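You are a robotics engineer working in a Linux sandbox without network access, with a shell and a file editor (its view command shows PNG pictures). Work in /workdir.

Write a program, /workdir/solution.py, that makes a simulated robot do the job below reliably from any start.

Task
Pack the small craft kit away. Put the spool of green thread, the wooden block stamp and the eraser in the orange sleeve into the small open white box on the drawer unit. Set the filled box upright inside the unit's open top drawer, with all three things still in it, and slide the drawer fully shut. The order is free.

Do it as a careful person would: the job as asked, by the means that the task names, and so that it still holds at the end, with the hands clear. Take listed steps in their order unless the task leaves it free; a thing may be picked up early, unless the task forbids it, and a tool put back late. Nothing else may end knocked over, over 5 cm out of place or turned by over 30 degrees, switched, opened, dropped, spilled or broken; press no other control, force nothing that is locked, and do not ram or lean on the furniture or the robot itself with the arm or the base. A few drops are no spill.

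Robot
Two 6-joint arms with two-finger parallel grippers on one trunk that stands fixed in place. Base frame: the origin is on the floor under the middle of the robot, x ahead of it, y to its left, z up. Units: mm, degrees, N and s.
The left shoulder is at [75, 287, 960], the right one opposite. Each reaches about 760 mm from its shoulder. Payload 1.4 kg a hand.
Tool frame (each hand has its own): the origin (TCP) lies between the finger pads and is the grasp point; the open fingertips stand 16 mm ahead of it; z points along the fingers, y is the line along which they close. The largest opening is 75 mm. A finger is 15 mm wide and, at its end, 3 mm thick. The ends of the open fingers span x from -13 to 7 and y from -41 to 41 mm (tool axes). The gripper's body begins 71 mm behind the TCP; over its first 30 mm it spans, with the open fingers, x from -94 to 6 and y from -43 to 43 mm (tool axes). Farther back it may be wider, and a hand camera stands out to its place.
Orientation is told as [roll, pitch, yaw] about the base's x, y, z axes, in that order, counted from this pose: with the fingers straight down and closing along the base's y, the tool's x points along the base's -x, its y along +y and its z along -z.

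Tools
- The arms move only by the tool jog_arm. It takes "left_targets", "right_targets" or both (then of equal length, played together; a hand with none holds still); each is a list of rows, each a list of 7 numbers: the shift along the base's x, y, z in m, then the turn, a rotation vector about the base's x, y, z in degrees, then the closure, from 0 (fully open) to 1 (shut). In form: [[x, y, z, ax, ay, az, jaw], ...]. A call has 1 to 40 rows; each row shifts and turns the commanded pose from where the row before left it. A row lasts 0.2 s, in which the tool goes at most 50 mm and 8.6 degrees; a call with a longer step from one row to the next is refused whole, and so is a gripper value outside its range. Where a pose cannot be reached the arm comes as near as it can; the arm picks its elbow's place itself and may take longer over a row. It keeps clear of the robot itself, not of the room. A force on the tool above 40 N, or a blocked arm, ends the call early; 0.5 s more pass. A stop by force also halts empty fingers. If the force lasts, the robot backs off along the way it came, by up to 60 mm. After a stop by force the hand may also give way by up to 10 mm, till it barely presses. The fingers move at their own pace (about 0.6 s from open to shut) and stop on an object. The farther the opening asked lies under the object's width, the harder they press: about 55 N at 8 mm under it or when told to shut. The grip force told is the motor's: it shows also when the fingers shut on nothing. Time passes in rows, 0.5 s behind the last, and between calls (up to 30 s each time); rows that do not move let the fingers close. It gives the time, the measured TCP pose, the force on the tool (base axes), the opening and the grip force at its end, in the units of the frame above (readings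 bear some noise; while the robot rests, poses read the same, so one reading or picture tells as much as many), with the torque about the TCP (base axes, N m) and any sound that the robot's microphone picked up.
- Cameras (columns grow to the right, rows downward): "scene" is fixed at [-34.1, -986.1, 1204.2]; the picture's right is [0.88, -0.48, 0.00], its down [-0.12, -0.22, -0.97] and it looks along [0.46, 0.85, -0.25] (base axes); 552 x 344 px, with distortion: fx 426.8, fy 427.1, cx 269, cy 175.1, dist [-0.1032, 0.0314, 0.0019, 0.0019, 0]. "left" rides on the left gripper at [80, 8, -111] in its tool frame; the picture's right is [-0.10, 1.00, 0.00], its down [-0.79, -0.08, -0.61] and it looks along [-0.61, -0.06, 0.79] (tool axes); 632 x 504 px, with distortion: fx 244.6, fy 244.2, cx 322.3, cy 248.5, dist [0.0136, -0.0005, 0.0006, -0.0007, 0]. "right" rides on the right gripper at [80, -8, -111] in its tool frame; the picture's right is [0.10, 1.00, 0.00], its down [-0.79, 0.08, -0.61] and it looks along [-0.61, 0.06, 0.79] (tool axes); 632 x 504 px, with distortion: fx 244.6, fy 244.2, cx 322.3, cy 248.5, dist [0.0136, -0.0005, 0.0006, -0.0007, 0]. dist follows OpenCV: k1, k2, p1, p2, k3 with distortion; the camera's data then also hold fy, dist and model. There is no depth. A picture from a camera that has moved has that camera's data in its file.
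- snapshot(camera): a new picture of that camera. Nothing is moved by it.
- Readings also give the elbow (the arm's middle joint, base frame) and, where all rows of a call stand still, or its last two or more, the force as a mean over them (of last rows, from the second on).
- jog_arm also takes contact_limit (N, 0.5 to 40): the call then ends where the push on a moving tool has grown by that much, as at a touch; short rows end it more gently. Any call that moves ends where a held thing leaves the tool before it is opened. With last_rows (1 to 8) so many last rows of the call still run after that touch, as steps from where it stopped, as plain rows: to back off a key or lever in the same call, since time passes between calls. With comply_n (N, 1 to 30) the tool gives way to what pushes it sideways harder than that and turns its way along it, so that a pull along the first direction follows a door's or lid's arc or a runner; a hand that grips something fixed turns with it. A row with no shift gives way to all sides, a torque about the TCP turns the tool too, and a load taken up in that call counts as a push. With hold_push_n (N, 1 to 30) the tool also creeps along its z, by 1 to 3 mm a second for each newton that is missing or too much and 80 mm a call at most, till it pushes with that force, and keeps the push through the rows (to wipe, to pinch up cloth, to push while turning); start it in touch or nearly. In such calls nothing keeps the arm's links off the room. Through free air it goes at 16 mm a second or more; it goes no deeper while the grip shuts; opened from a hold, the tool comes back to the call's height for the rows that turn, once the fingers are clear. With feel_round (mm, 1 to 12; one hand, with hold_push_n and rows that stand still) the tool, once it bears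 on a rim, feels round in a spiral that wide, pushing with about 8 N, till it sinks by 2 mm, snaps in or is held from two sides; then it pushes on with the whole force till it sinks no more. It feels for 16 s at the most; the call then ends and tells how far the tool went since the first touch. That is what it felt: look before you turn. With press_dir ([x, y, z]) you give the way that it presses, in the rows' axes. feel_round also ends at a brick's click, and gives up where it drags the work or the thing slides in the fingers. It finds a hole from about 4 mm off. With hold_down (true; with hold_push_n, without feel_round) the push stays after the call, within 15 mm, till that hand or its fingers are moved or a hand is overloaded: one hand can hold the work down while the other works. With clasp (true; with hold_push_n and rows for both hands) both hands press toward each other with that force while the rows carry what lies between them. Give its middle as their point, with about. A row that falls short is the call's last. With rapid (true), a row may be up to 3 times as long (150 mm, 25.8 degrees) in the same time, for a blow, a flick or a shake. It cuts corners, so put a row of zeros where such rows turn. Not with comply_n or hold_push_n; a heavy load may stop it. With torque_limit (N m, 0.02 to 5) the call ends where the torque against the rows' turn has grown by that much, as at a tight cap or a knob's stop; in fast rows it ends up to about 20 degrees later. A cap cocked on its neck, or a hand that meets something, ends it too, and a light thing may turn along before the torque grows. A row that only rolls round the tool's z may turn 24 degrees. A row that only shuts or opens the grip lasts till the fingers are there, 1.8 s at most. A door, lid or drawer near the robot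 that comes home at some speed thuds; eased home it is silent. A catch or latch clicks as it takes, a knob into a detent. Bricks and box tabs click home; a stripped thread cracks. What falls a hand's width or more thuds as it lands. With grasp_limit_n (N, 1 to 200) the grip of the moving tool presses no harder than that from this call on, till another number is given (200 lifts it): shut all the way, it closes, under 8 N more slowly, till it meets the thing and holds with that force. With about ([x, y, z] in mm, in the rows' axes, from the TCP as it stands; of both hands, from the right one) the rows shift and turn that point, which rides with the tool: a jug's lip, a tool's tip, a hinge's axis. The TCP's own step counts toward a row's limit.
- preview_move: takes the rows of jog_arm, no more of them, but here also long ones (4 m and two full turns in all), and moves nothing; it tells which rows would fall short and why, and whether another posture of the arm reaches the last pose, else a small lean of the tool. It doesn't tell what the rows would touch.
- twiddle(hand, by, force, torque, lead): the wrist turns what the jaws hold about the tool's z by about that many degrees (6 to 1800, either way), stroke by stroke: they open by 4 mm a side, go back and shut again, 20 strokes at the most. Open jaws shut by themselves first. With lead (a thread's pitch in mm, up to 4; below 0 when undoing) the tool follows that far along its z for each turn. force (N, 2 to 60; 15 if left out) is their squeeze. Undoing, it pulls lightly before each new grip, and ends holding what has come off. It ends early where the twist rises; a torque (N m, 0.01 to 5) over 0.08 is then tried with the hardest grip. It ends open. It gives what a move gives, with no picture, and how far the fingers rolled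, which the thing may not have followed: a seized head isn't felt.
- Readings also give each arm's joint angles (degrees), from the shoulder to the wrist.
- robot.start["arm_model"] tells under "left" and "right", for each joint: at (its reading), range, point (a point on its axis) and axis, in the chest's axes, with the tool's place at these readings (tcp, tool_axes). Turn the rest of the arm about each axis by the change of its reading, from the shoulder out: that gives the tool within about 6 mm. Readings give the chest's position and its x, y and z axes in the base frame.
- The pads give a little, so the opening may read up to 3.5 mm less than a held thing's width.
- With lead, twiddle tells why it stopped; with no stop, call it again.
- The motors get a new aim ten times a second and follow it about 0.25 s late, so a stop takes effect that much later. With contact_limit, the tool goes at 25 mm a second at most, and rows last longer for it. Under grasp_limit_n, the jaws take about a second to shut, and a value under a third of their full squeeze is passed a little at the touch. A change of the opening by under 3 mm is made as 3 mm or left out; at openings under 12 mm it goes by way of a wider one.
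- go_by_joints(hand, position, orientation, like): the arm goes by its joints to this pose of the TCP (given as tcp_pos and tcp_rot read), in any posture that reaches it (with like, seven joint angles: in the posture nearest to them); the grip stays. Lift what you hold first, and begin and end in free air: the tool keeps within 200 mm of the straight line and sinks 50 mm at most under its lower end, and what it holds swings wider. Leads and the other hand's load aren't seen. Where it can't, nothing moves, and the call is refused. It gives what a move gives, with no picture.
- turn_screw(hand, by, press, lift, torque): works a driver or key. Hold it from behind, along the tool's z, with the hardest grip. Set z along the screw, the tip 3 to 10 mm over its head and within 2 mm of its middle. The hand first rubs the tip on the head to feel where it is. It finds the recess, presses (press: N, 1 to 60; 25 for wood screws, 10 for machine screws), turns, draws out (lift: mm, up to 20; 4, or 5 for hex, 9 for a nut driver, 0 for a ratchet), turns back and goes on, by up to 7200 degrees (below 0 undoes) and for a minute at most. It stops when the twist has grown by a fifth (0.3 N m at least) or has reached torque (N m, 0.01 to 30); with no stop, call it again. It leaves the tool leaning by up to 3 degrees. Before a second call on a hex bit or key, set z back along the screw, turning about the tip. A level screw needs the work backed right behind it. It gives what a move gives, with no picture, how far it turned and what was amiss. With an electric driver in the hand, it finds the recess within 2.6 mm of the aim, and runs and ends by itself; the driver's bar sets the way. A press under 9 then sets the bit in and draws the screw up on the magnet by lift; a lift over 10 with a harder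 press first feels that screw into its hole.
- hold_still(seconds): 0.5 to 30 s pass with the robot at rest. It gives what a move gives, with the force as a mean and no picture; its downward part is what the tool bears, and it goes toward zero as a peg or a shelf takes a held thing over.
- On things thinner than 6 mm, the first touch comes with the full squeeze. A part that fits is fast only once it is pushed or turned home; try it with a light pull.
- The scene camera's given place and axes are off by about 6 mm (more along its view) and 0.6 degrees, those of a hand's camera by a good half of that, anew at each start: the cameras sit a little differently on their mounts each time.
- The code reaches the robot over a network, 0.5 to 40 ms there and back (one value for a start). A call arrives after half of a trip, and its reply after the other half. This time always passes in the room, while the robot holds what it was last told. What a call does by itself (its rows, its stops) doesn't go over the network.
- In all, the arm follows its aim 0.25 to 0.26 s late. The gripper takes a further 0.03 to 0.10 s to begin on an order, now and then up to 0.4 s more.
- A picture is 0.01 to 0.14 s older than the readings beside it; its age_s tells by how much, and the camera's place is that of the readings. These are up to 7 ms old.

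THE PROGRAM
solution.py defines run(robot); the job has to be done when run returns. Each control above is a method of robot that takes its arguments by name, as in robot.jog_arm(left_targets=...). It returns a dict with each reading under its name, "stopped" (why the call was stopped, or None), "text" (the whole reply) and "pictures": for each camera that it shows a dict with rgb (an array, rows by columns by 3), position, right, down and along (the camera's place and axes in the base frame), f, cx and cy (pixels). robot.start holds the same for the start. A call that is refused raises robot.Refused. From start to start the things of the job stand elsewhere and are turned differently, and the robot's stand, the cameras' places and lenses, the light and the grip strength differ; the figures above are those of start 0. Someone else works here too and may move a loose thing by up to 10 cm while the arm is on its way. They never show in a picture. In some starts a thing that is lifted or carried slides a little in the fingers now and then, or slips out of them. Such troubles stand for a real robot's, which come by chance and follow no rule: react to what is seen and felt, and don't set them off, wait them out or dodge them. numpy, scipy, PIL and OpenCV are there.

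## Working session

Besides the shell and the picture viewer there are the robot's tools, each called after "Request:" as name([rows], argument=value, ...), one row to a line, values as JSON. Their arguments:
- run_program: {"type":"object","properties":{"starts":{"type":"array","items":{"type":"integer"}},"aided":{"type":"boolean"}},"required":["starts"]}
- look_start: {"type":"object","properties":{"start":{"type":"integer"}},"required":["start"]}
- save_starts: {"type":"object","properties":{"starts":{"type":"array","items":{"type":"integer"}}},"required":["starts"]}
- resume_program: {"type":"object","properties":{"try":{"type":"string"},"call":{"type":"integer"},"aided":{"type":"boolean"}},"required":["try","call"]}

Start 0 reads:
time_s: 0.0
left_tcp_pos: [257.3, 94.9, 1016.3]
left_tcp_rot: [0.0, -0.4, -0.2]
left_contact_force: [-0.4, -0.1, -0.1]
left_ft_torque: [-0.01, -0.01, 0.03]
left_finger_gap: 75.0
left_finger_force: 0.1
left_joint angles: [40.6, 10.0, 0.0, 85.3, 84.3, 90.3, 40.4]
left_elbow: [109.9, 256.9, 1219.9]
right_tcp_pos: [288.7, -165.4, 1016.0]
right_tcp_rot: [0.4, 0.0, 0.2]
right_contact_force: [-0.3, 0.1, -0.4]
right_ft_torque: [-0.03, 0.03, 0.0]
right_finger_gap: 75.0
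right_finger_force: 0.1
right_joint angles: [26.1, 7.4, 0.0, 88.5, 83.9, 89.6, 25.9]
right_elbow: [108.0, -276.1, 1221.9]
chest position: [-0.1, 0.0, 960.0]
chest axes: [[1.0, -0.0002, 0.0], [0.0002, 1.0, 0.0], [0.0, 0.0, 1.0]]
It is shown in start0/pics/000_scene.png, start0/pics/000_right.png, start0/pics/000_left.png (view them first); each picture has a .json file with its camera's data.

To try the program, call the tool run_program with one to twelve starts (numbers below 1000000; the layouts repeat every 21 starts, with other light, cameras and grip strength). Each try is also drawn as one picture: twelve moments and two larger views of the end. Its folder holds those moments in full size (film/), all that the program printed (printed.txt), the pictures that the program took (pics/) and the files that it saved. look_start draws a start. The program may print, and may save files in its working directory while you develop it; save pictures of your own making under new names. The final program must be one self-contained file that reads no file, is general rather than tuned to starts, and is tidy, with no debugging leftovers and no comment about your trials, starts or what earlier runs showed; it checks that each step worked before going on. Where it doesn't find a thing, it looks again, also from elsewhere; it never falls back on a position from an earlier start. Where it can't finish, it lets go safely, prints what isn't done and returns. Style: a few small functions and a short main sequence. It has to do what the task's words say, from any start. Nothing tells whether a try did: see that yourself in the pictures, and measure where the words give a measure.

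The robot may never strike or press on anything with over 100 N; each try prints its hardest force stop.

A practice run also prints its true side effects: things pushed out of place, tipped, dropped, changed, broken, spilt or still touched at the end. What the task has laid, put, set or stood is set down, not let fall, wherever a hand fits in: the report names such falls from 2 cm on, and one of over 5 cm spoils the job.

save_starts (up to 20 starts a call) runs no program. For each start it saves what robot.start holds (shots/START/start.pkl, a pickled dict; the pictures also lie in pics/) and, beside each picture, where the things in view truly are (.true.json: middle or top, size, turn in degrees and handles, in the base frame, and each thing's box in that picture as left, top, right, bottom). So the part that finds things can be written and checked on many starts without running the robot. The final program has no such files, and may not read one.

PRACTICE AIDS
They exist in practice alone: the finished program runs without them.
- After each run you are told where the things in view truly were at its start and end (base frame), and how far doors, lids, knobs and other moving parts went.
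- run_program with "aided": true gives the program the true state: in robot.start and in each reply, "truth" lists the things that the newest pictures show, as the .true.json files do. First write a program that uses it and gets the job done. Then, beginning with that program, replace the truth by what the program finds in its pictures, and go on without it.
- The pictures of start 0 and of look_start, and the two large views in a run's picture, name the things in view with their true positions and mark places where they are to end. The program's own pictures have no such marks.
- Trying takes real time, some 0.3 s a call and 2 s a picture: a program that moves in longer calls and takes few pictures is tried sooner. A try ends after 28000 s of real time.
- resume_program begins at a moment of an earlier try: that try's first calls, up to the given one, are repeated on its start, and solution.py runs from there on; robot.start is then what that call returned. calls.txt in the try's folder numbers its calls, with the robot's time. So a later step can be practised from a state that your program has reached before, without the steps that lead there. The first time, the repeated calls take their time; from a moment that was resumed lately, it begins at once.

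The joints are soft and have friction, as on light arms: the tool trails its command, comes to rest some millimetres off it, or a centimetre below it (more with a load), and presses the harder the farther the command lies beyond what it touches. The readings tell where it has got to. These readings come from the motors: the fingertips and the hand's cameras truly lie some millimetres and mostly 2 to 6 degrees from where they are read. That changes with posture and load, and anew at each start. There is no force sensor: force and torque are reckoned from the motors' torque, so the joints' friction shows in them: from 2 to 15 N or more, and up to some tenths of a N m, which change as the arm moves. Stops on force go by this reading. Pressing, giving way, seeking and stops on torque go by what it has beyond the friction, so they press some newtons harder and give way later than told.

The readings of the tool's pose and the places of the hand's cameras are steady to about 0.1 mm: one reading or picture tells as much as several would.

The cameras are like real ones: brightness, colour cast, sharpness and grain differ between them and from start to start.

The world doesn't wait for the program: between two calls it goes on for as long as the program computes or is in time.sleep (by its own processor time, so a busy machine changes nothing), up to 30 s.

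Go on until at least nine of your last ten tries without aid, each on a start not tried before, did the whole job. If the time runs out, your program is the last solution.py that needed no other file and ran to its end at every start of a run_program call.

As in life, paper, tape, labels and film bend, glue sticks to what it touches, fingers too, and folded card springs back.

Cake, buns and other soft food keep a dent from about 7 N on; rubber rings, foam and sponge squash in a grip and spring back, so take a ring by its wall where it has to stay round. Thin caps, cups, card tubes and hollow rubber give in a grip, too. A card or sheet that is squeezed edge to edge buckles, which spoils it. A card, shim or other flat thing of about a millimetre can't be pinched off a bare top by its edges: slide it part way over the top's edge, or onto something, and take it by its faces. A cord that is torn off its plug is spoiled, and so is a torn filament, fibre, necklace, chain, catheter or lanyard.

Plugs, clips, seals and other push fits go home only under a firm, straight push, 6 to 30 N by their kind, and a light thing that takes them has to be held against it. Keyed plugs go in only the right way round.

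```bash
cd /workdir; ls -laR . | head -50; for f in start0/pics/*.json; do echo $f; cat $f; echo; done; nproc; free -g; python3 -c "import cv2, scipy, numpy, sys; print(cv2.__version__, scipy.__version__, numpy.__version__, sys.version)"
```

```text
.:
total 16
drwxr-xr-x  4 agent agent 4096 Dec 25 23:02 .
drwxr-xr-x 22 root  root  4096 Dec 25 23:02 ..
drwxr-xr-x  2 agent agent 4096 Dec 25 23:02 pics
drwxr-xr-x  3 agent agent 4096 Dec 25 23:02 start0

./pics:
total 8
drwxr-xr-x 2 agent agent 4096 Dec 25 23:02 .
drwxr-xr-x 4 agent agent 4096 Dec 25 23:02 ..

./start0:
total 12
drwxr-xr-x 3 agent agent 4096 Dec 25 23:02 .
drwxr-xr-x 4 agent agent 4096 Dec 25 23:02 ..
drwxr-xr-x 2 agent agent 4096 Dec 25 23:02 pics

./start0/pics:
total 992
drwxr-xr-x 2 agent agent   4096 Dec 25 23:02 .
drwxr-xr-x 3 agent agent   4096 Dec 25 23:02 ..
-rw-r--r-- 1 agent agent    273 Jan  1  1970 000_left.json
-rw-r--r-- 1 agent agent 371459 Jan  1  1970 000_left.png
-rw-r--r-- 1 agent agent    275 Jan  1  1970 000_right.json
-rw-r--r-- 1 agent agent 382834 Jan  1  1970 000_right.png
-rw-r--r-- 1 agent agent    274 Jan  1  1970 000_scene.json
-rw-r--r-- 1 agent agent 236183 Jan  1  1970 000_scene.png
start0/pics/000_left.json
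{"position": [174.9, 102.4, 1126.6], "right": [0.0987, 0.9951, -0.0], "down": [0.7822, -0.0775, 0.6182], "along": [0.6152, -0.061, -0.7861], "f": 244.6, "cx": 322.3, "cy": 248.5, "fy": 244.2, "dist": [0.0136, -0.0005, 0.0006, -0.0007, 0], "model": "radial", "age_s": 0.078}
start0/pics/000_right.json
{"position": [206.5, -174.1, 1127.0], "right": [-0.1026, 0.9947, 0.0067], "down": [0.7865, 0.077, 0.6127], "along": [0.6089, 0.0682, -0.7903], "f": 244.6, "cx": 322.3, "cy": 248.5, "fy": 244.2, "dist": [0.0136, -0.0005, 0.0006, -0.0007, 0], "model": "radial", "age_s": 0.088}
start0/pics/000_scene.json
{"position": [-34.1, -986.1, 1204.2], "right": [0.878, -0.4786, 0.0], "down": [-0.1204, -0.2209, -0.9678], "along": [0.4632, 0.8498, -0.2516], "f": 426.8, "cx": 269.0, "cy": 175.1, "fy": 427.1, "dist": [-0.1032, 0.0314, 0.0019, 0.0019, 0], "model": "radial", "age_s": 0.097}
2
               total        used        free      shared  buff/cache   available
Mem:               3           0           3           0           0           3
Swap:              0           0           0
4.12.0 1.16.1 2.3.5 3.13.15 (main, Aug  5 2026, 12:25:43) [GCC 15.3.0]
```

View /workdir/start0/pics/000_scene.png

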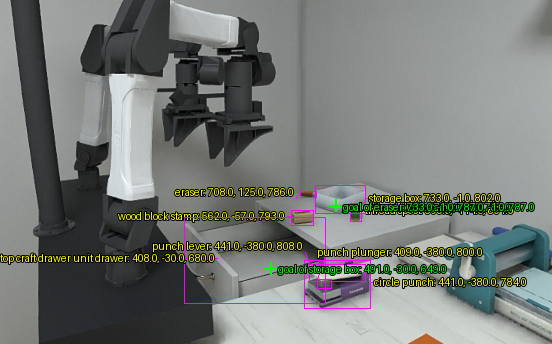

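View /workdir/start0/pics/000_right.png

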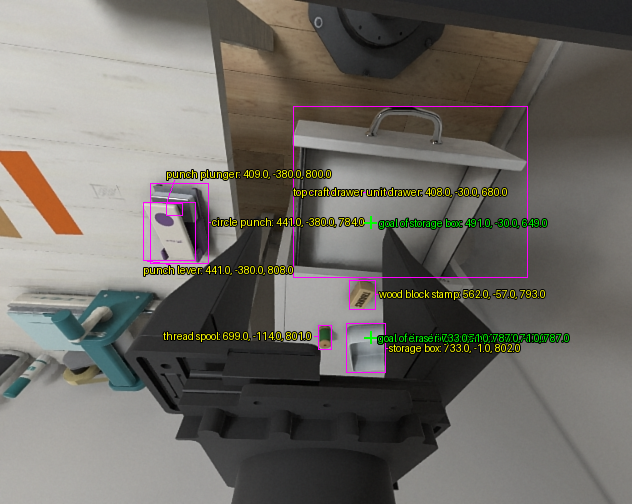

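View /workdir/start0/pics/000_left.png

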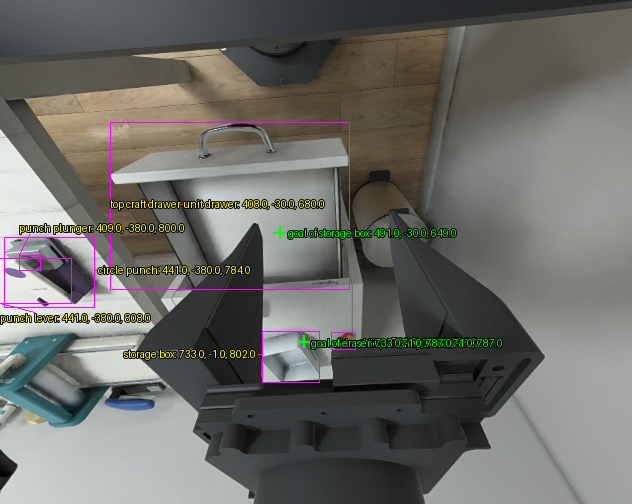

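Request:
save_starts(starts=[0,1,2,3,4,5,6,7,8,9,10,11,12,13,14,15,16,17,18,19])

```text
shots/0: start.pkl, pics/000_scene.true.json, pics/000_right.true.json, pics/000_left.true.json
shots/1: start.pkl, pics/000_scene.true.json, pics/000_right.true.json, pics/000_left.true.json
shots/2: start.pkl, pics/000_scene.true.json, pics/000_right.true.json, pics/000_left.true.json
shots/3: start.pkl, pics/000_scene.true.json, pics/000_right.true.json, pics/000_left.true.json
shots/4: start.pkl, pics/000_scene.true.json, pics/000_right.true.json, pics/000_left.true.json
shots/5: start.pkl, pics/000_scene.true.json, pics/000_right.true.json, pics/000_left.true.json
shots/6: start.pkl, pics/000_scene.true.json, pics/000_right.true.json, pics/000_left.true.json
shots/7: start.pkl, pics/000_scene.true.json, pics/000_right.true.json, pics/000_left.true.json
shots/8: start.pkl, pics/000_scene.true.json, pics/000_right.true.json, pics/000_left.true.json
shots/9: start.pkl, pics/000_scene.true.json, pics/000_right.true.json, pics/000_left.true.json
shots/10: start.pkl, pics/000_scene.true.json, pics/000_right.true.json, pics/000_left.true.json
shots/11: start.pkl, pics/000_scene.true.json, pics/000_right.true.json, pics/000_left.true.json
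shots/12: start.pkl, pics/000_scene.true.json, pics/000_right.true.json, pics/000_left.true.json
shots/13: start.pkl, pics/000_scene.true.json, pics/000_right.true.json, pics/000_left.true.json
shots/14: start.pkl, pics/000_scene.true.json, pics/000_right.true.json, pics/000_left.true.json
shots/15: start.pkl, pics/000_scene.true.json, pics/000_right.true.json, pics/000_left.true.json
shots/16: start.pkl, pics/000_scene.true.json, pics/000_right.true.json, pics/000_left.true.json
shots/17: start.pkl, pics/000_scene.true.json, pics/000_right.true.json, pics/000_left.true.json
shots/18: start.pkl, pics/000_scene.true.json, pics/000_right.true.json, pics/000_left.true.json
shots/19: start.pkl, pics/000_scene.true.json, pics/000_right.true.json, pics/000_left.true.json
```

```bash
cd /workdir; ls shots shots/0 shots/0/pics; cat shots/0/pics/*.true.json; python3 -c "
import pickle
d=pickle.load(open('shots/0/start.pkl','rb'))
for k,v in d.items():
    if k=='pictures':
        for c,p in v.items(): print(c,{a:(b.shape if a=='rgb' else b) for a,b in p.items()})
    else: print(k,':',v)
"
```

```text
shots:
0
1
10
11
12
13
14
15
16
17
18
19
2
3
4
5
6
7
8
9

shots/0:
pics
start.pkl

shots/0/pics:
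000_left.json
000_left.png
000_left.true.json
000_right.json
000_right.png
000_right.true.json
000_scene.json
000_scene.png
000_scene.true.json
{"time_s": 0.0, "things": [{"name": "thread spool", "centre": [699.0, -114.0, 801.0], "size": [28.0, 28.0, 43.0], "yaw": -1.0, "tilt": 0, "foot_top_z": [780.0, 823.0]}, {"name": "storage box", "centre": [733.0, -1.0, 802.0], "size": [130.0, 100.0, 45.0], "yaw": -165.0, "tilt": 0, "foot_top_z": [780.0, 825.0], "box": [262, 331, 319, 382]}, {"name": "wood block stamp", "centre": [562.0, -57.0, 793.0], "size": [54.0, 32.0, 27.0], "yaw": -13.0, "tilt": 0, "foot_top_z": [780.0, 807.0]}, {"name": "eraser", "centre": [708.0, 125.0, 786.0], "size": [62.0, 22.0, 12.0], "yaw": -43.0, "tilt": 0, "foot_top_z": [780.0, 792.0], "box": [331, 332, 355, 349]}, {"name": "top craft drawer unit drawer inside", "top": [491.0, -30.0, 649.0], "size": [320.0, 362.0], "yaw": -90.0}, {"name": "top craft drawer unit drawer", "centre": [408.0, -30.0, 680.0], "handles": [[250.0, -30.0, 699.0]], "moves": "slides", "axis": [-1.0, 0.0, 0.0], "now": 240.0, "shut_open": [0.0, 335.0], "box": [110, 122, 349, 289]}, {"name": "punch plunger", "centre": [409.0, -380.0, 800.0], "moves": "slides", "axis": [0.0, 0.0, -1.0], "now": -0.0, "shut_open": [0.0, 16.0], "box": [19, 255, 40, 270]}, {"name": "punch lever", "centre": [441.0, -380.0, 808.0], "handles": [[402.0, -380.0, 818.0]], "moves": "turns", "axis": [0.0, -1.0, 0.0], "pivot": [488.0, -380.0, 800.0], "now": -9.0, "shut_open": [-9.0, 2.0], "box": [-2, 258, 71, 303]}, {"name": "circle punch", "centre": [441.0, -380.0, 784.0], "size": [60.0, 118.0, 48.0], "yaw": -90.0, "tilt": 0, "foot_top_z": [760.0, 808.0], "box": [4, 237, 94, 307]}]}{"time_s": 0.0, "things": [{"name": "thread spool", "centre": [699.0, -114.0, 801.0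], "size": [28.0, 28.0, 43.0], "yaw": -1.0, "tilt": 0, "foot_top_z": [780.0, 823.0], "box": [318, 325, 331, 349]}, {"name": "storage box", "centre": [733.0, -1.0, 802.0], "size": [130.0, 100.0, 45.0], "yaw": -165.0, "tilt": 0, "foot_top_z": [780.0, 825.0], "box": [346, 323, 385, 372]}, {"name": "wood block stamp", "centre": [562.0, -57.0, 793.0], "size": [54.0, 32.0, 27.0], "yaw": -13.0, "tilt": 0, "foot_top_z": [780.0, 807.0], "box": [349, 280, 375, 309]}, {"name": "eraser", "centre": [708.0, 125.0, 786.0], "size": [62.0, 22.0, 12.0], "yaw": -43.0, "tilt": 0, "foot_top_z": [780.0, 792.0]}, {"name": "top craft drawer unit drawer inside", "top": [491.0, -30.0, 649.0], "size": [320.0, 362.0], "yaw": -90.0}, {"name": "top craft drawer unit drawer", "centre": [408.0, -30.0, 680.0], "handles": [[250.0, -30.0, 699.0]], "moves": "slides", "axis": [-1.0, 0.0, 0.0], "now": 240.0, "shut_open": [0.0, 335.0], "box": [293, 106, 527, 277]}, {"name": "punch plunger", "centre": [409.0, -380.0, 800.0], "moves": "slides", "axis": [0.0, 0.0, -1.0], "now": -0.0, "shut_open": [0.0, 16.0], "box": [166, 203, 182, 215]}, {"name": "punch lever", "centre": [441.0, -380.0, 808.0], "handles": [[402.0, -380.0, 818.0]], "moves": "turns", "axis": [0.0, -1.0, 0.0], "pivot": [488.0, -380.0, 800.0], "now": -9.0, "shut_open": [-9.0, 2.0], "box": [143, 202, 195, 260]}, {"name": "circle punch", "centre": [441.0, -380.0, 784.0], "size": [60.0, 118.0, 48.0], "yaw": -90.0, "tilt": 0, "foot_top_z": [760.0, 808.0], "box": [150, 183, 208, 263]}]}{"time_s": 0.0, "things": [{"name": "thread spool", "centre": [699.0, -114.0, 801.0], "size": [28.0, 28.0, 43.0], "yaw": -1.0, "tilt": 0, "foot_top_z": [780.0, 823.0], "box": [350, 203, 361, 221]}, {"name": "storage box", "centre": [733.0, -1.0, 802.0], "size": [130.0, 100.0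, 45.0], "yaw": -165.0, "tilt": 0, "foot_top_z": [780.0, 825.0], "box": [315, 185, 365, 213]}, {"name": "wood block stamp", "centre": [562.0, -57.0, 793.0], "size": [54.0, 32.0, 27.0], "yaw": -13.0, "tilt": 0, "foot_top_z": [780.0, 807.0], "box": [291, 210, 313, 225]}, {"name": "eraser", "centre": [708.0, 125.0, 786.0], "size": [62.0, 22.0, 12.0], "yaw": -43.0, "tilt": 0, "foot_top_z": [780.0, 792.0], "box": [300, 191, 316, 197]}, {"name": "top craft drawer unit drawer inside", "top": [491.0, -30.0, 649.0], "size": [320.0, 362.0], "yaw": -90.0}, {"name": "top craft drawer unit drawer", "centre": [408.0, -30.0, 680.0], "handles": [[250.0, -30.0, 699.0]], "moves": "slides", "axis": [-1.0, 0.0, 0.0], "now": 240.0, "shut_open": [0.0, 335.0], "box": [184, 217, 325, 303]}, {"name": "punch plunger", "centre": [409.0, -380.0, 800.0], "moves": "slides", "axis": [0.0, 0.0, -1.0], "now": -0.0, "shut_open": [0.0, 16.0], "box": [317, 279, 331, 288]}, {"name": "punch lever", "centre": [441.0, -380.0, 808.0], "handles": [[402.0, -380.0, 818.0]], "moves": "turns", "axis": [0.0, -1.0, 0.0], "pivot": [488.0, -380.0, 800.0], "now": -9.0, "shut_open": [-9.0, 2.0], "box": [309, 264, 365, 281]}, {"name": "circle punch", "centre": [441.0, -380.0, 784.0], "size": [60.0, 118.0, 48.0], "yaw": -90.0, "tilt": 0, "foot_top_z": [760.0, 808.0], "box": [304, 260, 370, 308]}]}stopped : None
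text : time_s: 0.0
left_tcp_pos: [257.3, 94.9, 1016.3]
left_tcp_rot: [0.0, -0.4, -0.2]
left_contact_force: [-0.4, -0.1, -0.1]
left_ft_torque: [-0.01, -0.01, 0.03]
left_finger_gap: 75.0
left_finger_force: 0.1
left_joint angles: [40.6, 10.0, 0.0, 85.3, 84.3, 90.3, 40.4]
left_elbow: [109.9, 256.9, 1219.9]
right_tcp_pos: [288.7, -165.4, 1016.0]
right_tcp_rot: [0.4, 0.0, 0.2]
right_contact_force: [-0.3, 0.1, -0.4]
right_ft_torque: [-0.03, 0.03, 0.0]
right_finger_gap: 75.0
right_finger_force: 0.1
right_joint angles: [26.1, 7.4, 0.0, 88.5, 83.9, 89.6, 25.9]
right_elbow: [108.0, -276.1, 1221.9]
chest position: [-0.1, 0.0, 960.0]
chest axes: [[1.0, -0.0002, 0.0], [0.0002, 1.0, 0.0], [0.0, 0.0, 1.0]]
time_s : 0.0
left_tcp_pos : [257.3, 94.9, 1016.3]
left_tcp_rot : [0.0, -0.4, -0.2]
left_contact_force : [-0.4, -0.1, -0.1]
left_ft_torque : [-0.01, -0.01, 0.03]
left_finger_gap : 75.0
left_finger_force : 0.1
left_joint angles : [40.6, 10.0, 0.0, 85.3, 84.3, 90.3, 40.4]
left_elbow : [109.9, 256.9, 1219.9]
right_tcp_pos : [288.7, -165.4, 1016.0]
right_tcp_rot : [0.4, 0.0, 0.2]
right_contact_force : [-0.3, 0.1, -0.4]
right_ft_torque : [-0.03, 0.03, 0.0]
right_finger_gap : 75.0
right_finger_force : 0.1
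right_joint angles : [26.1, 7.4, 0.0, 88.5, 83.9, 89.6, 25.9]
right_elbow : [108.0, -276.1, 1221.9]
chest position : [-0.1, 0.0, 960.0]
chest axes : [[1.0, -0.0002, 0.0], [0.0002, 1.0, 0.0], [0.0, 0.0, 1.0]]
scene {'position': array([ -34.1, -986.1, 1204.2]), 'right': array([ 0.878 , -0.4786,  0.    ]), 'down': array([-0.1204, -0.2209, -0.9678]), 'along': array([ 0.4632,  0.8498, -0.2516]), 'f': 426.8, 'cx': 269.0, 'cy': 175.1, 'fy': 427.1, 'dist': array([-0.1032,  0.0314,  0.0019,  0.0019,  0.    ]), 'model': 'radial', 'age_s': 0.097, 'rgb': (344, 552, 3)}
right {'position': array([ 206.5, -174.1, 1127. ]), 'right': array([-0.1026,  0.9947,  0.0067]), 'down': array([0.7865, 0.077 , 0.6127]), 'along': array([ 0.6089,  0.0682, -0.7903]), 'f': 244.6, 'cx': 322.3, 'cy': 248.5, 'fy': 244.2, 'dist': array([ 0.0136, -0.0005,  0.0006, -0.0007,  0.    ]), 'model': 'radial', 'age_s': 0.088, 'rgb': (504, 632, 3)}
left {'position': array([ 174.9,  102.4, 1126.6]), 'right': array([ 0.0987,  0.9951, -0.    ]), 'down': array([ 0.7822, -0.0775,  0.6182]), 'along': array([ 0.6152, -0.061 , -0.7861]), 'f': 244.6, 'cx': 322.3, 'cy': 248.5, 'fy': 244.2, 'dist': array([ 0.0136, -0.0005,  0.0006, -0.0007,  0.    ]), 'model': 'radial', 'age_s': 0.078, 'rgb': (504, 632, 3)}
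arm_model : {'left': {'at': [40.56, 9.98, 0.0, 85.34, 84.35, 90.28, 40.4], 'range': [[-148.0, 173.0], [-88.0, 118.0], [0.0, 0.0], [2.0, 175.0], [-88.0, 88.0], [2.0, 178.0], [-118.0, 118.0]], 'point': [[60.0, 300.0, -40.9], [75.2, 287.0, 0.0], [75.2, 287.0, 0.0], [109.9, 257.2, 260.0], [299.5, 95.0, 297.0], [329.8, 69.0, 223.2], [300.1, 94.7, 187.7]], 'axis': [[0.0, 0.0, -1.0], [0.6503, 0.7597, 0.0], [0.0, 0.0, 0.0], [0.6503, 0.7597, 0.0], [0.6503, 0.7597, 0.0], [0.7597, -0.6503, 0.0057], [-0.0075, 0.0, 1.0]], 'slides': [False, False, False, False, False, False, False], 'tcp': [257.1, 94.8, 56.4], 'tool_axes': [[-1.0, 0.0028, -0.0075], [0.0028, 1.0, 0.0], [0.0075, 0.0, -1.0]]}, 'right': {'at': [26.11, 7.35, 0.0, 88.53, 83.94, 89.6, 25.89], 'range': [[-148.0, 173.0], [-88.0, 118.0], [0.0, 0.0], [2.0, 175.0], [-88.0, 88.0], [2.0, 178.0], [-118.0, 118.0]], 'point': [[60.0, -300.0, -40.9], [77.9, -291.2, 0.0], [77.9, -291.2, 0.0], [108.3, -276.3, 261.8], [332.6, -166.4, 296.4], [368.3, -148.9, 222.6], [332.9, -166.0, 187.1]], 'axis': [[0.0, 0.0, 1.0], [-0.44, 0.898, 0.0], [0.0, 0.0, 0.0], [-0.44, 0.898, 0.0], [-0.44, 0.898, 0.0], [-0.898, -0.44, -0.0032], [-0.0002, 0.0076, -1.0]], 'slides': [False, False, False, False, False, False, False], 'tcp': [288.8, -165.2, 56.1], 'tool_axes': [[-1.0, -0.0038, 0.0002], [-0.0038, 1.0, 0.0076], [-0.0002, 0.0076, -1.0]]}}
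```

Request:
save_starts(starts=[20,21,22,42])

```text
shots/20: start.pkl, pics/000_scene.true.json, pics/000_right.true.json, pics/000_left.true.json
shots/21: start.pkl, pics/000_scene.true.json, pics/000_right.true.json, pics/000_left.true.json
shots/22: start.pkl, pics/000_scene.true.json, pics/000_right.true.json, pics/000_left.true.json
shots/42: start.pkl, pics/000_scene.true.json, pics/000_right.true.json, pics/000_left.true.json
```

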